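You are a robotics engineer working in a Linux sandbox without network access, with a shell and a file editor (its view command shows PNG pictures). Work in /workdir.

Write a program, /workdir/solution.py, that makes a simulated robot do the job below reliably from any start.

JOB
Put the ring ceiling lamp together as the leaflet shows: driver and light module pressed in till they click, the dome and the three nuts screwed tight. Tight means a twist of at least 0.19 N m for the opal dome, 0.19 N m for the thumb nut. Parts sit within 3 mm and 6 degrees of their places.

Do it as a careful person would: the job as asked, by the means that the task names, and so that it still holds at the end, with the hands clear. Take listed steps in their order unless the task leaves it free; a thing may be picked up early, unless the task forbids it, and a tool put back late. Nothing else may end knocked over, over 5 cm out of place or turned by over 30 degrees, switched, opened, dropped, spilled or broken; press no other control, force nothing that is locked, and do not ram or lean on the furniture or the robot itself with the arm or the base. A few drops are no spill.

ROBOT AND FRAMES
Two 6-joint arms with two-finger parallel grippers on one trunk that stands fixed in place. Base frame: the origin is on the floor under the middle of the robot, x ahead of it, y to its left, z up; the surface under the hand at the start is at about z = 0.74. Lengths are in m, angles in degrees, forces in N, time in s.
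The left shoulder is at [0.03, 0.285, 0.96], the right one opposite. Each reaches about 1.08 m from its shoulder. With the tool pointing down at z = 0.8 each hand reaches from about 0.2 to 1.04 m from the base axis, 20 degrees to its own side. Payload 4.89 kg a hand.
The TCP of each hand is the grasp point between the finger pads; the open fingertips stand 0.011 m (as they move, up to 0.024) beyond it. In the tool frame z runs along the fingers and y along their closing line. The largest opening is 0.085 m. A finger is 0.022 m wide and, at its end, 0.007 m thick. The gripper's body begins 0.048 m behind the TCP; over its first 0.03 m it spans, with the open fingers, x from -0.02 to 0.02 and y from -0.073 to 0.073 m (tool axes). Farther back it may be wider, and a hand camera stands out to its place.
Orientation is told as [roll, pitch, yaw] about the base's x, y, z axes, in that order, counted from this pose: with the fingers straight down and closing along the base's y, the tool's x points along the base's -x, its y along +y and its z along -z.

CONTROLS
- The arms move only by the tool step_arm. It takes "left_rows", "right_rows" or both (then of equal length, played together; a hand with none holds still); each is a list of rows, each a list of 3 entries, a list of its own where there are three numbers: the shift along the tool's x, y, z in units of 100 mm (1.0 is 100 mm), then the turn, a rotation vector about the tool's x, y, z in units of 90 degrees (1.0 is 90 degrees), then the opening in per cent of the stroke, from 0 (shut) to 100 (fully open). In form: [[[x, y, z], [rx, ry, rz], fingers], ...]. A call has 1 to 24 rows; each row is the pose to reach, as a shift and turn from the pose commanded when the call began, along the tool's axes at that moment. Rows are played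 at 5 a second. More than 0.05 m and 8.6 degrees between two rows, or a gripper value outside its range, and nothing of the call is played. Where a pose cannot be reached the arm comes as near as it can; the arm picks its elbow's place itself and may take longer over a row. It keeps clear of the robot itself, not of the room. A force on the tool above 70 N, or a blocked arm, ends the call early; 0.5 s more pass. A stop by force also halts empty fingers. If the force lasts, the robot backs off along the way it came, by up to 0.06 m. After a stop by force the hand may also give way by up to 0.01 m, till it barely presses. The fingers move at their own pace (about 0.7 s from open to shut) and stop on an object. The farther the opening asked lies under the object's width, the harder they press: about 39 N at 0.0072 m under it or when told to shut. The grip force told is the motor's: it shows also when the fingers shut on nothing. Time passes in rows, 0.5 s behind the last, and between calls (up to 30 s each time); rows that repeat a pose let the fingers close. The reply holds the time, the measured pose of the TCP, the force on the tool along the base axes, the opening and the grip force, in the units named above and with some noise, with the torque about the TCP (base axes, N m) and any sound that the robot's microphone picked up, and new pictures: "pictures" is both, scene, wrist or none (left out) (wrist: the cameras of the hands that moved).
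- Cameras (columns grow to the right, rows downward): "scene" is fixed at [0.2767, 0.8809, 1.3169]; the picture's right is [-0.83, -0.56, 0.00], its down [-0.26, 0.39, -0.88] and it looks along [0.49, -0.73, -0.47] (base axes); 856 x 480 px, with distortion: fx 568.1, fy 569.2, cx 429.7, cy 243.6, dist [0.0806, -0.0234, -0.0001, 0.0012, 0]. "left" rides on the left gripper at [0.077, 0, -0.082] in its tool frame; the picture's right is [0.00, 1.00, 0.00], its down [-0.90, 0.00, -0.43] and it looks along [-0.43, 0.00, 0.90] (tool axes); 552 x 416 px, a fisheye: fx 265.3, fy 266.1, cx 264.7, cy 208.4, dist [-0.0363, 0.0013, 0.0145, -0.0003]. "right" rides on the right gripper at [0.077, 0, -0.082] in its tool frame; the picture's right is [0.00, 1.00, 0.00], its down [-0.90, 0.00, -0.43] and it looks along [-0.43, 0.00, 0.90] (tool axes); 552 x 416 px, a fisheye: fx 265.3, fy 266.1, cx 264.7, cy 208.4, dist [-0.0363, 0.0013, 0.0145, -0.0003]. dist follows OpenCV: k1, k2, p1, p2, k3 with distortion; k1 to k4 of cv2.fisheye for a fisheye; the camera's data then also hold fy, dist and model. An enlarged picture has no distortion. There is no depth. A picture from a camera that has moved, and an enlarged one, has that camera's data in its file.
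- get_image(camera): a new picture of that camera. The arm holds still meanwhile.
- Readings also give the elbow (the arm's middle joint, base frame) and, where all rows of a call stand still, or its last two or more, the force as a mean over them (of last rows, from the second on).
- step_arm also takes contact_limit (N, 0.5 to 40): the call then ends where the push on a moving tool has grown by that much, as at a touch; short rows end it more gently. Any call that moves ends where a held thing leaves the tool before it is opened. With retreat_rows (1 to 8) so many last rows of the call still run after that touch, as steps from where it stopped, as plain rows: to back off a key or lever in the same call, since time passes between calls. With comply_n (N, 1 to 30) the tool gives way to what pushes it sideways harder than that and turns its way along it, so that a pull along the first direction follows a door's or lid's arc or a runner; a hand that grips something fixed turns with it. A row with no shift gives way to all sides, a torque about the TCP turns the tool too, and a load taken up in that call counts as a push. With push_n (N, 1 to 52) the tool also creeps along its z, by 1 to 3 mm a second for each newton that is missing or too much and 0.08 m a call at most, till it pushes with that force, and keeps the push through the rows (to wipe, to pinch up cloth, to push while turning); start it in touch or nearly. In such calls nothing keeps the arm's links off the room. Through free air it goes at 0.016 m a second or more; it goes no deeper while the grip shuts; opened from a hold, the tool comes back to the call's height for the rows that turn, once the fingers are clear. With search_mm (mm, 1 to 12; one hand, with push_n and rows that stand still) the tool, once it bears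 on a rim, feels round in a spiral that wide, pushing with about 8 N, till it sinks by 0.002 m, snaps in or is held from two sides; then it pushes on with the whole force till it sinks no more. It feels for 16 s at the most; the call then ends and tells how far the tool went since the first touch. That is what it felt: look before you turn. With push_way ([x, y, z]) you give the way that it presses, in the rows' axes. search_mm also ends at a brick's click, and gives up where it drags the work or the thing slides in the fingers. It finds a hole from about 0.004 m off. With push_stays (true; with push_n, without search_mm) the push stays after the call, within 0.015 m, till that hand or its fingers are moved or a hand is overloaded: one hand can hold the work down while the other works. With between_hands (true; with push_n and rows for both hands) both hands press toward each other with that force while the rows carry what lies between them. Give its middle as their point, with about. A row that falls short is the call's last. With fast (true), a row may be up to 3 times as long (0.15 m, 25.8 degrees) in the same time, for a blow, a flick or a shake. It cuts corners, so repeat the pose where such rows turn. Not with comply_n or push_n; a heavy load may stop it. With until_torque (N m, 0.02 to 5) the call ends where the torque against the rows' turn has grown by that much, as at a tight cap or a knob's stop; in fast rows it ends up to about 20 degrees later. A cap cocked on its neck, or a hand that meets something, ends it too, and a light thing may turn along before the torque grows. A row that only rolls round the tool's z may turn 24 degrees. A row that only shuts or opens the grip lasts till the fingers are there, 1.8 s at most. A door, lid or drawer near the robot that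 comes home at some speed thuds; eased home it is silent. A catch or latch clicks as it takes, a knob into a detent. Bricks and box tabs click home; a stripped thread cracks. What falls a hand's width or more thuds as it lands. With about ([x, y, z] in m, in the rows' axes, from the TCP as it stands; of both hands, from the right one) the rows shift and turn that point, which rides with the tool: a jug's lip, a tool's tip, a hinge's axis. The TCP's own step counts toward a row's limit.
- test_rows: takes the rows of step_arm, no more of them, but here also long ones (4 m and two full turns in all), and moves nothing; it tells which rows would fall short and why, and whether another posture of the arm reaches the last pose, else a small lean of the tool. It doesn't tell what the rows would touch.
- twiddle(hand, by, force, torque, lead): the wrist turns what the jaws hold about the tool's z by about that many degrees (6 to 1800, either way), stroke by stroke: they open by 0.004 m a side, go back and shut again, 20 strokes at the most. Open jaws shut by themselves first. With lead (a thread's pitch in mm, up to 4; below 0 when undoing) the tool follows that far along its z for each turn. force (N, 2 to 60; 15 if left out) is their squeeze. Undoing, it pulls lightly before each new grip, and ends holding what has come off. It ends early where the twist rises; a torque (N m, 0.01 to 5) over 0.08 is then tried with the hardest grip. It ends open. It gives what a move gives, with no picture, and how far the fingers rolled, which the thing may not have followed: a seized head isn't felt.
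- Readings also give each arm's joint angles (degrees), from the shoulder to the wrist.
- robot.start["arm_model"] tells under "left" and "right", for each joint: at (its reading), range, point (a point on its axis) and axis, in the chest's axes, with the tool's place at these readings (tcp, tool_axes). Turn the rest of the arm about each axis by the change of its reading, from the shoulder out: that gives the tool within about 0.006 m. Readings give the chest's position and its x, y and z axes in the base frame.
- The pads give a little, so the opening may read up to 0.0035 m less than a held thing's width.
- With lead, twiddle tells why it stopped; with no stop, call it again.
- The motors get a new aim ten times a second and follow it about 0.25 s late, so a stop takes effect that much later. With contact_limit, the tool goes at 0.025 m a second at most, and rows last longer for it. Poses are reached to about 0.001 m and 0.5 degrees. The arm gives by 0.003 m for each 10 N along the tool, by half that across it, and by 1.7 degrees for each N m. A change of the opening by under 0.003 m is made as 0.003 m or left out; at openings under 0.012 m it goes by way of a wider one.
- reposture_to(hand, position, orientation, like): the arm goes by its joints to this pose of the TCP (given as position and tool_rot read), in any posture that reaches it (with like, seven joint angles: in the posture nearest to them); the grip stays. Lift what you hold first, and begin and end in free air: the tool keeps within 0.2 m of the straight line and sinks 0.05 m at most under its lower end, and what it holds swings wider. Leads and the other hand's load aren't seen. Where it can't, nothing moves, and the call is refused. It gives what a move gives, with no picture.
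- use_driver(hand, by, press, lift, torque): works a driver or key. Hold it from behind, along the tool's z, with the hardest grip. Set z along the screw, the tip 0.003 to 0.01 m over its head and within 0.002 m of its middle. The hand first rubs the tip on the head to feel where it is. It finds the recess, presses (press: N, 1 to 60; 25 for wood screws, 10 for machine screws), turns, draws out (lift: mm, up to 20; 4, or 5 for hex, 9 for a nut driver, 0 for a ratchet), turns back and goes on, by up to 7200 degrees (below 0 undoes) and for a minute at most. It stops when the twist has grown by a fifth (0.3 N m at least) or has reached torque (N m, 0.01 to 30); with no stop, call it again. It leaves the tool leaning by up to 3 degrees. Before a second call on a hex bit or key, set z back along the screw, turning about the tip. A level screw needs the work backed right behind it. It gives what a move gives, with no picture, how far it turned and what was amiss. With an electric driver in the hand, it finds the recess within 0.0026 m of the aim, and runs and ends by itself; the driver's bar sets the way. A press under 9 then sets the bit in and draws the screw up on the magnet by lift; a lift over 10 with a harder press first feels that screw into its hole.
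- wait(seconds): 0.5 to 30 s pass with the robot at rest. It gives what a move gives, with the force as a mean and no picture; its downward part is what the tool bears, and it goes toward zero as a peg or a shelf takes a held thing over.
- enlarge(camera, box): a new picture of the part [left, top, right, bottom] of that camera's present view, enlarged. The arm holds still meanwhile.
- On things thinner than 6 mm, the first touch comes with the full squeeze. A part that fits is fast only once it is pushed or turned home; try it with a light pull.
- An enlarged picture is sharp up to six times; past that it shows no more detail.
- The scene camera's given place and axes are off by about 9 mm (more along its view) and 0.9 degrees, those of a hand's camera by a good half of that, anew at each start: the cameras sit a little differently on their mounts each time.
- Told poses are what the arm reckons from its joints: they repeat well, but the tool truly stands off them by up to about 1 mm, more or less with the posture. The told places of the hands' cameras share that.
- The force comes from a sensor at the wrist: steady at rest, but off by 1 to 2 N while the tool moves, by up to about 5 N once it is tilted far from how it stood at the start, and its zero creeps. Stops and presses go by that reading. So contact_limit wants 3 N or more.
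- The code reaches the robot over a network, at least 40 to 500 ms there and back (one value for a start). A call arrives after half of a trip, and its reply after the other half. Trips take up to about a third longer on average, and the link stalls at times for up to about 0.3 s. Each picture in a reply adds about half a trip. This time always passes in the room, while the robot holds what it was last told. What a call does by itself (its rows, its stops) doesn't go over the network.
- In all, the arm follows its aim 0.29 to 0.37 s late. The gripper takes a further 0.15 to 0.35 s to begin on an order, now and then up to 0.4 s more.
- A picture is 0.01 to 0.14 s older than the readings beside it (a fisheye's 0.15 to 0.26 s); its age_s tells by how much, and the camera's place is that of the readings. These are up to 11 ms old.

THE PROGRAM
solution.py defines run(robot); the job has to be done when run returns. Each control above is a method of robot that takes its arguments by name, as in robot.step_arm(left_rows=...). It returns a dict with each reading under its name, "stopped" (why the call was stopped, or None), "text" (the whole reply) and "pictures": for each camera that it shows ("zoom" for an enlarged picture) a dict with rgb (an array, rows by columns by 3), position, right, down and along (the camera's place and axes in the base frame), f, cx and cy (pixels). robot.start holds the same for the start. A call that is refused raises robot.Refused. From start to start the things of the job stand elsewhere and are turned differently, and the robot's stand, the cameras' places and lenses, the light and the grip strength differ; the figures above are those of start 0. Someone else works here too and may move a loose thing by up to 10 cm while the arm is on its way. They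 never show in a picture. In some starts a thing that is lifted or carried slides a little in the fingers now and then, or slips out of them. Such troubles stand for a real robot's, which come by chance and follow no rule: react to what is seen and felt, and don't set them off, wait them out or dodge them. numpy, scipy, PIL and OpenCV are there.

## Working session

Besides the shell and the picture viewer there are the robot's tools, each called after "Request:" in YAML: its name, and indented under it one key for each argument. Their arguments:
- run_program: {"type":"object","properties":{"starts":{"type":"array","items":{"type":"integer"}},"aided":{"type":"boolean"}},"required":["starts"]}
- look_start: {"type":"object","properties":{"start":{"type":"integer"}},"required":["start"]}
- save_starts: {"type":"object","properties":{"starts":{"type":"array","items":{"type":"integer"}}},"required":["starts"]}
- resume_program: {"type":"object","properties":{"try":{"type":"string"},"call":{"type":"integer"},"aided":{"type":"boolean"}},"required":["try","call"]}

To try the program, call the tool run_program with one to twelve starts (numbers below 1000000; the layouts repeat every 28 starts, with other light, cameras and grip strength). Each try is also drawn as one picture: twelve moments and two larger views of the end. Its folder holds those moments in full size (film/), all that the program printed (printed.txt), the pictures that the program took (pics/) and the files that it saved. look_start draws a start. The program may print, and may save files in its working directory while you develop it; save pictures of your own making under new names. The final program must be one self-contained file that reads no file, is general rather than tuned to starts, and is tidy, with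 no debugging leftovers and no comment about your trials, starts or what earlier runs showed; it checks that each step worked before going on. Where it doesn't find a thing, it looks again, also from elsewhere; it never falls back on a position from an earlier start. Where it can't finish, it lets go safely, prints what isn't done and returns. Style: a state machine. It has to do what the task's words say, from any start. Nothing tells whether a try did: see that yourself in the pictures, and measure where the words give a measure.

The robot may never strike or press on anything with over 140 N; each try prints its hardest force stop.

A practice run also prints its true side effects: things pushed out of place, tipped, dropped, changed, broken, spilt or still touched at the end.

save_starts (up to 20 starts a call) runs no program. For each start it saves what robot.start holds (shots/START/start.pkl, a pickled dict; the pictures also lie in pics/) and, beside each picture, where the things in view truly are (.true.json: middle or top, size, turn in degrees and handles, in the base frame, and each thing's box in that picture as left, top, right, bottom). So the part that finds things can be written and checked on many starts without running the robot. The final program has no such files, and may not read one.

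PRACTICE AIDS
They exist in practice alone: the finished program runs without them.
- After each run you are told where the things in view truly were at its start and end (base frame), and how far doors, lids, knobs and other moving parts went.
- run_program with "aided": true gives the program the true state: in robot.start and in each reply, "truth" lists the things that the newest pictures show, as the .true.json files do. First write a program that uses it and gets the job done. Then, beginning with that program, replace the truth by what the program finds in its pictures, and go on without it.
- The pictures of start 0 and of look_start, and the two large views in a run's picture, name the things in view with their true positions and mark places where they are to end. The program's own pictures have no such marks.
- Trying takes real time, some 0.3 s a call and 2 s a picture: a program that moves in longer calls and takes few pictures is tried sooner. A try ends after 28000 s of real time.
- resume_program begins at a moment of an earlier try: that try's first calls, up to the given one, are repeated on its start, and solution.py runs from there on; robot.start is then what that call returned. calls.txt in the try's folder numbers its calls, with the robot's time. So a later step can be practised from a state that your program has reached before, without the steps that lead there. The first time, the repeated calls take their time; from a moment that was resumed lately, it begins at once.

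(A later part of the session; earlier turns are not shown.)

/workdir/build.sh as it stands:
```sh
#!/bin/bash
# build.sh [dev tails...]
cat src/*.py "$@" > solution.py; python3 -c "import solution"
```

Request:
run_program:
  starts: [150,151,152,153,168,169,170,171,172,173,174,175]
  aided: true

```text
start 150: the program ran to its end; ended at 1402 s after 848 calls; force stops 0; side effects: none; picture: runs/037_start150/film.png
truly, at the start (base frame, m): lamp canopy middle [0.701, 0.173, 0.796], turned 95.0 degrees; cover plate middle [0.953, 0.319, 0.748], turned -99.0 degrees; small light ring middle [0.739, 0.446, 0.754], turned -90.0 degrees; large light ring middle [0.654, -0.264, 0.754], turned -69.0 degrees; spacer sleeve middle [0.659, 0.038, 0.753], turned -171.0 degrees; spacer sleeve middle [0.902, 0.156, 0.753], turned 151.0 degrees; spacer sleeve middle [0.582, 0.268, 0.753], turned -94.0 degrees; lamp driver middle [0.581, 0.357, 0.75], turned 89.0 degrees; light module middle [0.54, 0.144, 0.752], turned 77.0 degrees; opal dome middle [0.894, -0.065, 0.76], turned 78.0 degrees; thumb nut middle [0.757, -0.018, 0.749], turned -118.0 degrees; thumb nut middle [0.487, 0.074, 0.749], turned 82.0 degrees; thumb nut middle [0.917, 0.109, 0.749], turned 78.0 degrees
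truly, at the end (base frame, m): lamp canopy middle [0.7, 0.173, 0.796], turned 97.0 degrees; cover plate middle [0.7, 0.172, 0.776], turned -143.0 degrees; small light ring middle [0.7, 0.173, 0.786], turned -142.0 degrees; large light ring middle [0.701, 0.172, 0.834], turned -23.0 degrees; spacer sleeve middle [0.635, 0.164, 0.807], turned -73.0 degrees; spacer sleeve middle [0.726, 0.234, 0.807], turned -129.0 degrees; spacer sleeve middle [0.74, 0.12, 0.807], turned -132.0 degrees; opal dome middle [0.701, 0.173, 0.793], turned 53.0 degrees; thumb nut middle [0.741, 0.12, 0.851], turned -17.0 degrees; thumb nut middle [0.726, 0.234, 0.851], turned -147.0 degrees; thumb nut middle [0.635, 0.164, 0.851], turned -166.0 degrees
done 12 t1402 cpu86 survey2 look19 pick19 lower12 press2 set_do7

start 151: the program ran to its end; ended at 1404 s after 853 calls; force stops 0; side effects: none; picture: runs/037_start151/film.png
truly, at the start (base frame, m): lamp canopy middle [0.729, 0.057, 0.796], turned -95.0 degrees; cover plate middle [0.9, 0.249, 0.748], turned -90.0 degrees; small light ring middle [0.712, 0.516, 0.754], turned 117.0 degrees; large light ring middle [0.656, -0.335, 0.754], turned -158.0 degrees; spacer sleeve middle [0.579, 0.322, 0.753], turned -176.0 degrees; spacer sleeve middle [0.837, -0.061, 0.753], turned 110.0 degrees; spacer sleeve middle [0.611, 0.17, 0.753], turned 172.0 degrees; lamp driver middle [0.928, 0.053, 0.75], turned -100.0 degrees; light module middle [0.552, -0.025, 0.752], turned 81.0 degrees; opal dome middle [0.922, -0.063, 0.76], turned 86.0 degrees; thumb nut middle [0.946, -0.152, 0.749], turned -161.0 degrees; thumb nut middle [0.862, 0.084, 0.749], turned -55.0 degrees; thumb nut middle [0.533, -0.086,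 0.749], turned 131.0 degrees
truly, at the end (base frame, m): lamp canopy middle [0.73, 0.057, 0.796], turned -96.0 degrees; cover plate middle [0.73, 0.056, 0.776], turned -97.0 degrees; small light ring middle [0.729, 0.058, 0.786], turned 144.0 degrees; large light ring middle [0.73, 0.058, 0.834], turned -96.0 degrees; spacer sleeve middle [0.691, 0.005, 0.807], turned -123.0 degrees; spacer sleeve middle [0.795, 0.05, 0.807], turned 133.0 degrees; spacer sleeve middle [0.703, 0.118, 0.807], turned 120.0 degrees; opal dome middle [0.73, 0.057, 0.793], turned 52.0 degrees; thumb nut middle [0.703, 0.118, 0.851], turned -24.0 degrees; thumb nut middle [0.795, 0.05, 0.851], turned 41.0 degrees; thumb nut middle [0.691, 0.004, 0.851], turned -105.0 degrees
done 12 t1404 cpu88 survey2 look18 pick18 set_do6 lower12 press2

start 152: the program ran to its end; ended at 1288 s after 793 calls; force stops 0; side effects: none; picture: runs/037_start152/film.png
truly, at the start (base frame, m): lamp canopy middle [0.688, 0.152, 0.796], turned -90.0 degrees; cover plate middle [0.887, 0.373, 0.748], turned -91.0 degrees; small light ring middle [0.588, 0.542, 0.754], turned -163.0 degrees; large light ring middle [0.699, -0.232, 0.754], turned -35.0 degrees; spacer sleeve middle [0.495, 0.319, 0.753], turned 72.0 degrees; spacer sleeve middle [0.74, 0.319, 0.753], turned 118.0 degrees; spacer sleeve middle [0.571, 0.085, 0.753], turned 130.0 degrees; lamp driver middle [0.634, 0.313, 0.75], turned 63.0 degrees; light module middle [0.554, 0.239, 0.752], turned -33.0 degrees; opal dome middle [0.853, 0.054, 0.76], turned -5.0 degrees; thumb nut middle [0.543, 0.011, 0.749], turned -113.0 degrees; thumb nut middle [0.823, 0.237, 0.749], turned 35.0 degrees; thumb nut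 middle [0.74, 0.024, 0.749], turned 110.0 degrees
truly, at the end (base frame, m): lamp canopy middle [0.689, 0.153, 0.796], turned -90.0 degrees; cover plate middle [0.689, 0.152, 0.776], turned -91.0 degrees; small light ring middle [0.69, 0.153, 0.786], turned 150.0 degrees; large light ring middle [0.69, 0.153, 0.834], turned 30.0 degrees; spacer sleeve middle [0.756, 0.152, 0.807], turned 68.0 degrees; spacer sleeve middle [0.656, 0.21, 0.807], turned 27.0 degrees; spacer sleeve middle [0.657, 0.095, 0.807], turned 160.0 degrees; opal dome middle [0.689, 0.153, 0.793], turned -64.0 degrees; thumb nut middle [0.656, 0.21, 0.851], turned -35.0 degrees; thumb nut middle [0.755, 0.153, 0.851], turned 153.0 degrees; thumb nut middle [0.656, 0.095, 0.851], turned -68.0 degrees
done 12 t1288 cpu83 survey2 look17 pick16 lower12 press2 recove1 set_do3

start 153: the program ran to its end; ended at 1177 s after 739 calls; force stops 0; side effects: none; picture: runs/037_start153/film.png
truly, at the start (base frame, m): lamp canopy middle [0.76, 0.046, 0.796], turned 78.0 degrees; cover plate middle [0.85, 0.249, 0.748], turned -90.0 degrees; small light ring middle [0.689, 0.481, 0.754], turned 72.0 degrees; large light ring middle [0.616, -0.292, 0.754], turned 169.0 degrees; spacer sleeve middle [0.631, 0.026, 0.753], turned 161.0 degrees; spacer sleeve middle [0.594, -0.005, 0.753], turned 10.0 degrees; spacer sleeve middle [0.516, 0.067, 0.753], turned -132.0 degrees; lamp driver middle [0.6, 0.157, 0.75], turned 62.0 degrees; light module middle [0.477, 0.15, 0.752], turned 143.0 degrees; opal dome middle [0.845, -0.12, 0.76], turned -96.0 degrees; thumb nut middle [0.837, -0.194, 0.749], turned 109.0 degrees; thumb nut middle [0.571, -0.061, 0.749], turned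 -171.0 degrees; thumb nut middle [0.485, -0.051, 0.749], turned -139.0 degrees
truly, at the end (base frame, m): lamp canopy middle [0.76, 0.046, 0.796], turned 77.0 degrees; cover plate middle [0.759, 0.045, 0.776], turned -163.0 degrees; small light ring middle [0.759, 0.046, 0.786], turned 77.0 degrees; large light ring middle [0.76, 0.045, 0.834], turned -162.0 degrees; spacer sleeve middle [0.78, -0.018, 0.807], turned 73.0 degrees; spacer sleeve middle [0.804, 0.094, 0.807], turned 27.0 degrees; spacer sleeve middle [0.696, 0.06, 0.807], turned -116.0 degrees; opal dome middle [0.76, 0.046, 0.793], turned -125.0 degrees; thumb nut middle [0.695, 0.06, 0.851], turned -105.0 degrees; thumb nut middle [0.804, 0.094, 0.851], turned -36.0 degrees; thumb nut middle [0.779, -0.017, 0.851], turned -13.0 degrees
done 12 t1177 cpu77 survey2 look14 pick14 lower12 press2 set_do2

start 168: the program ran to its end; ended at 1574 s after 927 calls; force stops 0; side effects: none; picture: runs/037_start168/film.png
truly, at the start (base frame, m): lamp canopy middle [0.858, 0.103, 0.796], turned -90.0 degrees; cover plate middle [1.029, 0.33, 0.748], turned -92.0 degrees; small light ring middle [0.761, 0.463, 0.754], turned -18.0 degrees; large light ring middle [0.888, -0.315, 0.754], turned -59.0 degrees; spacer sleeve middle [0.875, 0.309, 0.753], turned -87.0 degrees; spacer sleeve middle [0.702, 0.079, 0.753], turned 159.0 degrees; spacer sleeve middle [0.628, 0.109, 0.753], turned -168.0 degrees; lamp driver middle [0.625, 0.191, 0.75], turned -15.0 degrees; light module middle [0.826, -0.041, 0.752], turned 120.0 degrees; opal dome middle [1.035, -0.047, 0.76], turned -82.0 degrees; thumb nut middle [0.626, -0.026, 0.749], turned -127.0 degrees; thumb nut middle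 [0.816, -0.105, 0.749], turned 85.0 degrees; thumb nut middle [0.67, 0.035, 0.749], turned 85.0 degrees
truly, at the end (base frame, m): lamp canopy middle [0.835, 0.126, 0.796], turned -71.0 degrees; cover plate middle [0.836, 0.125, 0.776], turned -72.0 degrees; small light ring middle [0.835, 0.126, 0.786], turned -71.0 degrees; large light ring middle [0.835, 0.126, 0.834], turned 49.0 degrees; spacer sleeve middle [0.823, 0.061, 0.807], turned 173.0 degrees; spacer sleeve middle [0.897, 0.147, 0.807], turned 163.0 degrees; spacer sleeve middle [0.785, 0.169, 0.807], turned 164.0 degrees; opal dome middle [0.835, 0.126, 0.793], turned -34.0 degrees; thumb nut middle [0.823, 0.061, 0.851], turned -13.0 degrees; thumb nut middle [0.785, 0.169, 0.851], turned -150.0 degrees; thumb nut middle [0.898, 0.147, 0.851], turned -148.0 degrees
done 12 t1574 cpu93 survey2 draw_l1 look20 pick20 lower12 press2 set_do7 recove1

start 169: the program ran to its end; ended at 1226 s after 725 calls; force stops 0; side effects: none; picture: runs/037_start169/film.png
truly, at the start (base frame, m): lamp canopy middle [0.693, 0.139, 0.796], turned -91.0 degrees; cover plate middle [0.843, 0.368, 0.748], turned -88.0 degrees; small light ring middle [0.703, 0.579, 0.754], turned 90.0 degrees; large light ring middle [0.695, -0.274, 0.754], turned -158.0 degrees; spacer sleeve middle [0.906, 0.244, 0.753], turned 91.0 degrees; spacer sleeve middle [0.657, 0.292, 0.753], turned -136.0 degrees; spacer sleeve middle [0.604, 0.278, 0.753], turned 23.0 degrees; lamp driver middle [0.547, 0.068, 0.75], turned 69.0 degrees; light module middle [0.729, 0.006, 0.752], turned 86.0 degrees; opal dome middle [0.875, 0.068, 0.76], turned -80.0 degrees; thumb nut middle [0.598, -0.004, 0.749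], turned -26.0 degrees; thumb nut middle [0.854, 0.138, 0.749], turned 100.0 degrees; thumb nut middle [0.764, -0.067, 0.749], turned 158.0 degrees
truly, at the end (base frame, m): lamp canopy middle [0.692, 0.139, 0.796], turned -91.0 degrees; cover plate middle [0.693, 0.138, 0.776], turned -91.0 degrees; small light ring middle [0.692, 0.14, 0.786], turned 29.0 degrees; large light ring middle [0.692, 0.14, 0.834], turned -91.0 degrees; spacer sleeve middle [0.759, 0.139, 0.807], turned 90.0 degrees; spacer sleeve middle [0.66, 0.197, 0.807], turned -151.0 degrees; spacer sleeve middle [0.659, 0.083, 0.807], turned 114.0 degrees; opal dome middle [0.693, 0.139, 0.793], turned -49.0 degrees; thumb nut middle [0.758, 0.138, 0.851], turned 146.0 degrees; thumb nut middle [0.66, 0.197, 0.851], turned -130.0 degrees; thumb nut middle [0.659, 0.083, 0.851], turned -77.0 degrees
done 12 t1226 cpu73 survey2 look14 pick14 lower12 press2 set_do2

start 170: the program ran to its end; ended at 1635 s after 857 calls; force stops 0; side effects: none; picture: runs/037_start170/film.png
truly, at the start (base frame, m): lamp canopy middle [0.87, 0.104, 0.796], turned -89.0 degrees; cover plate middle [0.878, 0.306, 0.748], turned -94.0 degrees; small light ring middle [0.738, 0.551, 0.754], turned -17.0 degrees; large light ring middle [0.911, -0.251, 0.754], turned -94.0 degrees; spacer sleeve middle [0.751, 0.194, 0.753], turned 173.0 degrees; spacer sleeve middle [0.706, 0.312, 0.753], turned 22.0 degrees; spacer sleeve middle [0.645, 0.099, 0.753], turned 19.0 degrees; lamp driver middle [0.726, -0.071, 0.75], turned -172.0 degrees; light module middle [0.716, 0.032, 0.752], turned -158.0 degrees; opal dome middle [0.997, -0.038, 0.76], turned -156.0 degrees; thumb nut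 middle [0.826, -0.019, 0.749], turned -113.0 degrees; thumb nut middle [0.652, -0.121, 0.749], turned 24.0 degrees; thumb nut middle [0.743, 0.108, 0.749], turned 138.0 degrees
truly, at the end (base frame, m): lamp canopy middle [0.84, 0.134, 0.796], turned -68.0 degrees; cover plate middle [0.841, 0.133, 0.776], turned -69.0 degrees; small light ring middle [0.84, 0.134, 0.786], turned -68.0 degrees; large light ring middle [0.841, 0.135, 0.834], turned 172.0 degrees; spacer sleeve middle [0.902, 0.159, 0.807], turned -151.0 degrees; spacer sleeve middle [0.831, 0.07, 0.807], turned -75.0 degrees; spacer sleeve middle [0.789, 0.175, 0.807], turned -5.0 degrees; opal dome middle [0.84, 0.134, 0.793], turned -167.0 degrees; thumb nut middle [0.901, 0.159, 0.851], turned -72.0 degrees; thumb nut middle [0.831, 0.069, 0.851], turned 160.0 degrees; thumb nut middle [0.788, 0.175, 0.851], turned 160.0 degrees
done 12 t1635 cpu86 survey2 look19 pick18 set_do5 draw_l1 lower12 press2

start 171: the program ran to its end; ended at 1435 s after 849 calls; force stops 0; side effects: none; picture: runs/037_start171/film.png
truly, at the start (base frame, m): lamp canopy middle [0.677, 0.142, 0.796], turned -86.0 degrees; cover plate middle [0.847, 0.341, 0.748], turned -93.0 degrees; small light ring middle [0.595, 0.546, 0.754], turned -67.0 degrees; large light ring middle [0.717, -0.311, 0.754], turned 168.0 degrees; spacer sleeve middle [0.509, 0.385, 0.753], turned 99.0 degrees; spacer sleeve middle [0.622, -0.05, 0.753], turned -118.0 degrees; spacer sleeve middle [0.667, 0.281, 0.753], turned 61.0 degrees; lamp driver middle [0.498, 0.289, 0.75], turned 139.0 degrees; light module middle [0.843, 0.183, 0.752], turned -4.0 degrees; opal dome middle [0.833, -0.022, 0.76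], turned -125.0 degrees; thumb nut middle [0.606, 0.341, 0.749], turned 164.0 degrees; thumb nut middle [0.899, 0.167, 0.749], turned -149.0 degrees; thumb nut middle [0.908, -0.033, 0.749], turned 117.0 degrees
truly, at the end (base frame, m): lamp canopy middle [0.677, 0.143, 0.796], turned -87.0 degrees; cover plate middle [0.677, 0.142, 0.776], turned -87.0 degrees; small light ring middle [0.678, 0.143, 0.786], turned -87.0 degrees; large light ring middle [0.677, 0.143, 0.834], turned 153.0 degrees; spacer sleeve middle [0.743, 0.146, 0.807], turned 87.0 degrees; spacer sleeve middle [0.648, 0.083, 0.807], turned -24.0 degrees; spacer sleeve middle [0.64, 0.197, 0.807], turned 147.0 degrees; opal dome middle [0.677, 0.143, 0.793], turned -165.0 degrees; thumb nut middle [0.648, 0.084, 0.851], turned -23.0 degrees; thumb nut middle [0.641, 0.198, 0.851], turned 8.0 degrees; thumb nut middle [0.743, 0.147, 0.851], turned -111.0 degrees
done 12 t1435 cpu87 survey2 look17 pick17 lower13 press2 set_do3 recove3

start 172: the program ran to its end; ended at 1640 s after 834 calls; force stops 0; side effects: none; picture: runs/037_start172/film.png
truly, at the start (base frame, m): lamp canopy middle [0.804, 0.052, 0.796], turned -96.0 degrees; cover plate middle [0.95, 0.253, 0.748], turned -86.0 degrees; small light ring middle [0.671, 0.432, 0.754], turned -64.0 degrees; large light ring middle [0.707, -0.365, 0.754], turned -53.0 degrees; spacer sleeve middle [0.673, 0.142, 0.753], turned 113.0 degrees; spacer sleeve middle [0.833, 0.29, 0.753], turned 76.0 degrees; spacer sleeve middle [0.881, 0.451, 0.753], turned 20.0 degrees; lamp driver middle [0.788, 0.231, 0.75], turned 30.0 degrees; light module middle [0.612, -0.021, 0.752], turned 164.0 degrees; opal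 dome middle [0.857, -0.109, 0.76], turned 7.0 degrees; thumb nut middle [0.588, 0.043, 0.749], turned -56.0 degrees; thumb nut middle [0.683, -0.086, 0.749], turned 94.0 degrees; thumb nut middle [0.977, 0.093, 0.749], turned -19.0 degrees
truly, at the end (base frame, m): lamp canopy middle [0.801, 0.063, 0.796], turned -91.0 degrees; cover plate middle [0.801, 0.062, 0.776], turned -92.0 degrees; small light ring middle [0.801, 0.063, 0.786], turned -90.0 degrees; large light ring middle [0.801, 0.063, 0.834], turned 29.0 degrees; spacer sleeve middle [0.769, 0.121, 0.807], turned 65.0 degrees; spacer sleeve middle [0.867, 0.062, 0.807], turned 68.0 degrees; spacer sleeve middle [0.767, 0.006, 0.807], turned 63.0 degrees; opal dome middle [0.801, 0.063, 0.793], turned -23.0 degrees; thumb nut middle [0.767, 0.007, 0.851], turned 51.0 degrees; thumb nut middle [0.867, 0.062, 0.851], turned 152.0 degrees; thumb nut middle [0.769, 0.121, 0.851], turned 120.0 degrees
done 12 t1640 cpu87 survey2 draw_l1 look19 pick18 lower12 press2 set_do5

start 173: the program ran to its end; ended at 1465 s after 896 calls; force stops 0; side effects: none; picture: runs/037_start173/film.png
truly, at the start (base frame, m): lamp canopy middle [0.784, 0.029, 0.796], turned -93.0 degrees; cover plate middle [0.934, 0.255, 0.748], turned -97.0 degrees; small light ring middle [0.843, 0.395, 0.754], turned -103.0 degrees; large light ring middle [0.832, -0.356, 0.754], turned 35.0 degrees; spacer sleeve middle [0.643, -0.085, 0.753], turned 85.0 degrees; spacer sleeve middle [0.584, -0.021, 0.753], turned 116.0 degrees; spacer sleeve middle [0.835, -0.089, 0.753], turned -65.0 degrees; lamp driver middle [0.737, 0.159, 0.75], turned -5.0 degrees; light module middle [0.577, -0.079,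 0.752], turned -25.0 degrees; opal dome middle [0.951, 0.057, 0.76], turned 43.0 degrees; thumb nut middle [0.799, -0.135, 0.749], turned 77.0 degrees; thumb nut middle [0.954, -0.136, 0.749], turned 23.0 degrees; thumb nut middle [0.904, -0.082, 0.749], turned 165.0 degrees
truly, at the end (base frame, m): lamp canopy middle [0.784, 0.028, 0.796], turned -92.0 degrees; cover plate middle [0.784, 0.027, 0.776], turned -93.0 degrees; small light ring middle [0.784, 0.028, 0.786], turned -92.0 degrees; large light ring middle [0.785, 0.028, 0.834], turned 148.0 degrees; spacer sleeve middle [0.753, 0.087, 0.807], turned 51.0 degrees; spacer sleeve middle [0.749, -0.027, 0.807], turned -156.0 degrees; spacer sleeve middle [0.85, 0.026, 0.807], turned -24.0 degrees; opal dome middle [0.784, 0.028, 0.793], turned -17.0 degrees; thumb nut middle [0.85, 0.026, 0.851], turned 123.0 degrees; thumb nut middle [0.749, -0.028, 0.851], turned 160.0 degrees; thumb nut middle [0.753, 0.087, 0.851], turned -48.0 degrees
done 12 t1465 cpu94 survey2 look21 pick21 lower12 press2 set_do8

start 174: the program ran to its end; ended at 1350 s after 739 calls; force stops 0; side effects: none; picture: runs/037_start174/film.png
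truly, at the start (base frame, m): lamp canopy middle [0.747, 0.167, 0.796], turned 3.0 degrees; cover plate middle [0.847, 0.373, 0.748], turned -90.0 degrees; small light ring middle [0.715, 0.621, 0.754], turned -1.0 degrees; large light ring middle [0.683, -0.194, 0.754], turned 174.0 degrees; spacer sleeve middle [0.574, 0.345, 0.753], turned -125.0 degrees; spacer sleeve middle [0.615, 0.405, 0.753], turned 23.0 degrees; spacer sleeve middle [0.874, 0.228, 0.753], turned 89.0 degrees; lamp driver middle [0.594, 0.104, 0.75], turned -159.0 degrees; light module middle [0.616, 0.184, 0.752], turned -77.0 degrees; opal dome middle [0.893, 0.119, 0.76], turned -28.0 degrees; thumb nut middle [0.531, 0.283, 0.749], turned -78.0 degrees; thumb nut middle [0.701, -0.011, 0.749], turned -95.0 degrees; thumb nut middle [0.654, 0.013, 0.749], turned -58.0 degrees
truly, at the end (base frame, m): lamp canopy middle [0.747, 0.167, 0.796], turned 2.0 degrees; cover plate middle [0.747, 0.166, 0.776], turned -118.0 degrees; small light ring middle [0.747, 0.167, 0.786], turned 2.0 degrees; large light ring middle [0.747, 0.166, 0.834], turned -118.0 degrees; spacer sleeve middle [0.805, 0.136, 0.807], turned -163.0 degrees; spacer sleeve middle [0.691, 0.131, 0.807], turned 71.0 degrees; spacer sleeve middle [0.744, 0.232, 0.807], turned -20.0 degrees; opal dome middle [0.747, 0.167, 0.793], turned -130.0 degrees; thumb nut middle [0.806, 0.136, 0.851], turned 36.0 degrees; thumb nut middle [0.745, 0.233, 0.851], turned -5.0 degrees; thumb nut middle [0.692, 0.131, 0.851], turned 11.0 degrees
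done 12 t1350 cpu78 survey2 look16 pick15 lower12 press2 set_do2

start 175: the program ran to its end; ended at 1569 s after 858 calls; force stops 0; side effects: none; picture: runs/037_start175/film.png
truly, at the start (base frame, m): lamp canopy middle [0.766, 0.113, 0.796], turned -87.0 degrees; cover plate middle [0.892, 0.475, 0.748], turned 23.0 degrees; small light ring middle [0.656, 0.388, 0.754], turned -95.0 degrees; large light ring middle [0.734, -0.302, 0.754], turned 98.0 degrees; spacer sleeve middle [0.581, 0.209, 0.753], turned 44.0 degrees; spacer sleeve middle [0.573, 0.16, 0.753], turned 17.0 degrees; spacer sleeve middle [0.825, -0.014, 0.753], turned -69.0 degrees; lamp driver middle [0.657, -0.068, 0.75], turned 82.0 degrees; light module middle [0.896, -0.047, 0.752], turned -88.0 degrees; opal dome middle [0.941, 0.031, 0.76], turned -114.0 degrees; thumb nut middle [0.952, -0.049, 0.749], turned 139.0 degrees; thumb nut middle [0.931, -0.153, 0.749], turned 93.0 degrees; thumb nut middle [0.536, 0.064, 0.749], turned 167.0 degrees
truly, at the end (base frame, m): lamp canopy middle [0.766, 0.113, 0.796], turned -88.0 degrees; cover plate middle [0.767, 0.114, 0.776], turned 32.0 degrees; small light ring middle [0.766, 0.114, 0.786], turned -88.0 degrees; large light ring middle [0.766, 0.113, 0.834], turned 152.0 degrees; spacer sleeve middle [0.735, 0.055, 0.807], turned 130.0 degrees; spacer sleeve middle [0.731, 0.168, 0.807], turned -82.0 degrees; spacer sleeve middle [0.833, 0.116, 0.807], turned -9.0 degrees; opal dome middle [0.767, 0.113, 0.793], turned -140.0 degrees; thumb nut middle [0.832, 0.116, 0.851], turned -163.0 degrees; thumb nut middle [0.731, 0.169, 0.851], turned -110.0 degrees; thumb nut middle [0.735, 0.055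, 0.851], turned -58.0 degrees
done 12 t1569 cpu88 survey2 look18 pick18 lower12 press2 set_do4 recove2
```

```bash
cd /workdir; cp -r src v/src_037; cat tt.py; python3 tt.py 037; grep -c "EXC" runs/037_*/log.txt | tr '\n' ' '; for d in runs/037_*; do echo -n "$(grep -c snap $d/log.txt) "; done; echo; cat runs/037_start150/printed.txt; ls runs/037_start150 | grep -v jpg
```

```text
from off import *
import re
for run in sorted(sum((glob.glob('runs/%s_*'%a) for a in sys.argv[1:]),[])):
    vs=pickle.load(open(run+'/views.pkl','rb')); L=open(run+'/log.txt').read().split('\n'); out=[]; g=0
    for i,l in enumerate(L):
        m=re.match(r'c(\d+) .* TURN (nut|dome) w',l)
        if m: c0=int(m.group(1)); kind=m.group(2); p=[float(x) for x in re.search(r'p\[(.*?)\]',L[i+1]).group(1).split(',')]
        if ' pus5 p' in l:
            g=re.search(r' g(\d+)',l).group(1); c1=int(l.split()[0][1:])
            a=[v for v in vs if v['call']<=c0][-1]; b=[v for v in vs if v['call']>c1][0]
            def get(v,name,near=None):
                ts=[t for t in v['truth'] if t['name']==name]
                return min(ts,key=lambda t:apart(t['centre'],np.array(p)/1000))['yaw'] if ts else np.nan
            name=NAMES[kind]; a2=[v for v in vs if v['call']<=c0 and any(t['name']=='lamp canopy' for t in v['truth'])][-1]
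            d=(get(a,name)-get(a2,'lamp canopy'))-(get(b,name)-get(b,'lamp canopy'))
            out.append('%s%+.0f'%(kind[0],wrap(d-(540 if kind=='dome' else 0))))
    print(run[5:],'grip',g,*out)
037_start150 grip 33 d+0 n+32 n+32 n+32
037_start151 grip 42 d-1 n+40 n+36 n+40
037_start152 grip 41 d+13 n+33 n+35 n+36
037_start153 grip 34 d-1 n+34 n+32 n+32
037_start168 grip 28 d+1 n+29 n+35 n+29
037_start169 grip 34 d-2 n+34 n+33 n+33
037_start170 grip 28 d+0 n+29 n+146 n+28
037_start171 grip 28 d+0 n+23 n+23 n+24
037_start172 grip 25 d-1 n+28 n+25 n+28
037_start173 grip 31 d-1 n+26 n+25 n+106
037_start174 grip 28 d-2 n+22 n+22 n+24
037_start175 grip 34 d+1 n+30 n+27 n+30
runs/037_start150/log.txt:0 runs/037_start151/log.txt:0 runs/037_start152/log.txt:0 runs/037_start153/log.txt:0 runs/037_start168/log.txt:0 runs/037_start169/log.txt:0 runs/037_start170/log.txt:0 runs/037_start171/log.txt:0 runs/037_start172/log.txt:0 runs/037_start173/log.txt:0 runs/037_start174/log.txt:0 runs/037_start175/log.txt:0 2 2 2 2 2 2 2 2 2 2 2 2 
done 12 t1402 cpu86 survey2 look19 pick19 lower12 press2 set_do7
calls.txt
cp.pkl
film
film.png
log.txt
pics
printed.txt
solution.py
start.pkl
views.pkl
```

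```bash
cd /workdir; grep -n -i "crack" runs/037_*/log.txt | head; grep -h -o "heard[^]]*" runs/037_*/log.txt | sort | uniq -c; awk '/ALIGN nut/{n++} n==2' runs/037_start170/log.txt | cut -c1-170 | head -60
```

```text
     24 heard: snap'
c673 t1265 cpu81 ALIGN nut w24.8
     f117 pic677 spot_held nut (789.4 175.1 881.2 l-0.1,0.2 y-173.8) sh 0.86 n 42 held (0.3 0.1 28.1 l-0.0,0.1 y-44.2)
     f118 pic678 spot lamp (842.1 134.0 740.0 l-0.0,-0.0 y-67.8) sh 0.74 n 589
     lamp (841.6 134.1 740.0 l0.0,0.0 y-68.0)
c678 t1274 cpu82 LOWER nut w24.8
     f119 pic682 spot_held nut (787.7 176.2 857.5 l5.0,6.8 y-174.0) sh 0.91 n 47 held (-2.0 0.1 29.5 l-0.0,-8.3 y-44.0)
c686 t1288 cpu82 TURN nut w24.8
     c687 l pus4,unt0.15 p[791.9, 176.5, 877.1] F[0.4, -3.5, 4.3] T[0.27, -0.1, -0.02] w24.8 g29  
c687 t1292 cpu82 REGRIP nut turned 121 w24.8
c694 t1304 cpu82 TURN nut turned 121 w24.8
     c695 l pus4,unt0.15 p[789.5, 175.2, 875.7] F[1.8, -0.1, 2.5] T[0.14, -0.04, 0.04] w24.8 g29  
c695 t1308 cpu82 REGRIP nut turned 421 w24.8
c701 t1319 cpu82 TURN nut turned 421 w24.8
     c702 l pus4,unt0.15 p[788.9, 174.8, 875.0] F[-0.3, -1.0, 3.6] T[0.08, 0.02, 0.04] w24.8 g29  
c702 t1323 cpu82 REGRIP nut turned 721 w24.8
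c709 t1336 cpu82 TURN nut turned 721 w24.8
     c710 l pus4,unt0.15 p[788.9, 175.1, 874.0] F[0.8, -4.8, 3.5] T[0.3, 0.07, 0.04] w24.8 g29  
c710 t1340 cpu82 REGRIP nut turned 1021 w24.8
c716 t1351 cpu82 TURN nut turned 1021 w24.8
     c717 l pus4,unt0.15 p[789.1, 174.8, 873.4] F[0.1, -1.6, 3.6] T[0.16, 0.08, 0.03] w24.8 g29  
c717 t1356 cpu82 REGRIP nut turned 1321 w24.8
c724 t1368 cpu82 TURN nut turned 1321 w24.8
     c725 l pus4,unt0.15 p[789.1, 174.9, 872.6] F[-0.9, -1.6, 4.0] T[0.24, -0.07, 0.03] w24.8 g28  
c725 t1373 cpu82 REGRIP nut turned 1621 w24.8
c731 t1384 cpu82 TURN nut turned 1621 w24.8
     c732 l pus4,unt0.15 p[789.0, 174.9, 871.5] F[-0.9, -2.2, 5.7] T[0.35, 0.1, 0.04] w24.8 g28  
c732 t1388 cpu82 REGRIP nut turned 1921 w24.8
c739 t1401 cpu82 TURN nut turned 1921 w24.8
     c740 l pus4,unt0.15 p[788.4, 174.7, 871.0] F[-2.4, -3.6, 3.9] T[0.31, 0.07, 0.03] w24.8 g29  
c740 t1405 cpu82 REGRIP nut turned 2221 w24.8
c746 t1416 cpu82 TURN nut turned 2221 w24.8
     c747 l pus4,unt0.15 p[789.0, 175.0, 870.0] F[1.1, -1.7, 1.2] T[0.27, 0.2, -0.04] w24.8 g29 row 5: TORQUE 
c747 t1418 cpu82 REGRIP nut turned 2290 w24.8
c752 t1426 cpu82 TIGHTEN nut turned 2290 w24.8
     c753 l pus5,unt0.2 p[788.8, 174.9, 870.1] F[0.0, -1.3, 1.8] T[0.24, 0.03, -0.14] w24.8 g29 row 5: TORQUE 
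     c754 l pus5 p[789.0, 174.9, 867.9] F[0.4, -2.4, 2.6] T[0.3, 0.14, 0.19] w24.8 g29  
c754 t1431 cpu82 RELEASE nut turned 2381 w24.8
c756 t1435 cpu82 INSPECT nut turned 2381 w36.3
     f120 pic759 spot lamp (840.8 134.7 740.0 l-0.0,0.0 y-68.0) sh 0.84 n 643
     lamp (840.9 134.6 740.0 l0.0,0.0 y-67.9)
     f121 pic759 spot nut (788.7 175.5 842.5 l0.2,0.1 y-68.7) sh 1.00 n 72
c759 t1439 cpu83 CHOOSE nut w85.1
c759 t1439 cpu83 LOOK nut w85.1 [nut (650.7 -120.3 740.0 l0.0,0.0 y0.0)]
     f122 pic763 identify nut (652.3 -120.9 740.1 l0.0,0.0 y23.2) sh 0.97 n 72 next nut on its head 0.93, nut on its side 0.53
c763 t1445 cpu84 PICK nut w85.1
     grasp ('left', '(652.3 -120.9 768.9 l0.0,0.0 y-36.8)', 0.025, True, 'roll -3 stretch 0.694')
     f123 pic766 spot nut (652.3 -120.8 740.1 l0.0,0.0 y23.6) sh 1.00 n 72
     f124 pic775 spot_held nut (652.0 -121.0 785.1 l0.0,-0.0 y23.7) sh 0.95 n 38 held (0.3 0.1 29.2 l0.2,0.2 y-60.5)
```

```bash
cd /workdir; ./build.sh; cp solution.py v/final_a.py; sed -n '1,3p;752,756p' runs/037_start170/calls.txt | cut -c1-400; wc solution.py; grep -n "log(\|print(\|open(" solution.py
```

```text
1 3.9 s step_arm
2 6.5 s step_arm
3 7.8 s wait
752 1426.3 s step_arm
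753 1429.1 s step_arm
754 1431.1 s step_arm
755 1433.0 s step_arm
756 1435.2 s step_arm
  2109  12307 105983 solution.py
616:        logs = np.log(cv2.GaussianBlur(self.rgb, (0, 0), 0.7) + 25)
617:        self.channels = [np.log(grey + 25), (self.rgb[..., :2].mean(2) - self.rgb[..., 2]) / 100,
950:        logs = np.log(cv2.GaussianBlur(view.rgb, (0, 0), 0.9) + 8)
1558:            print("Not done:", ", ".join(step.shape.name for step in STEPS[self.done:]))
```

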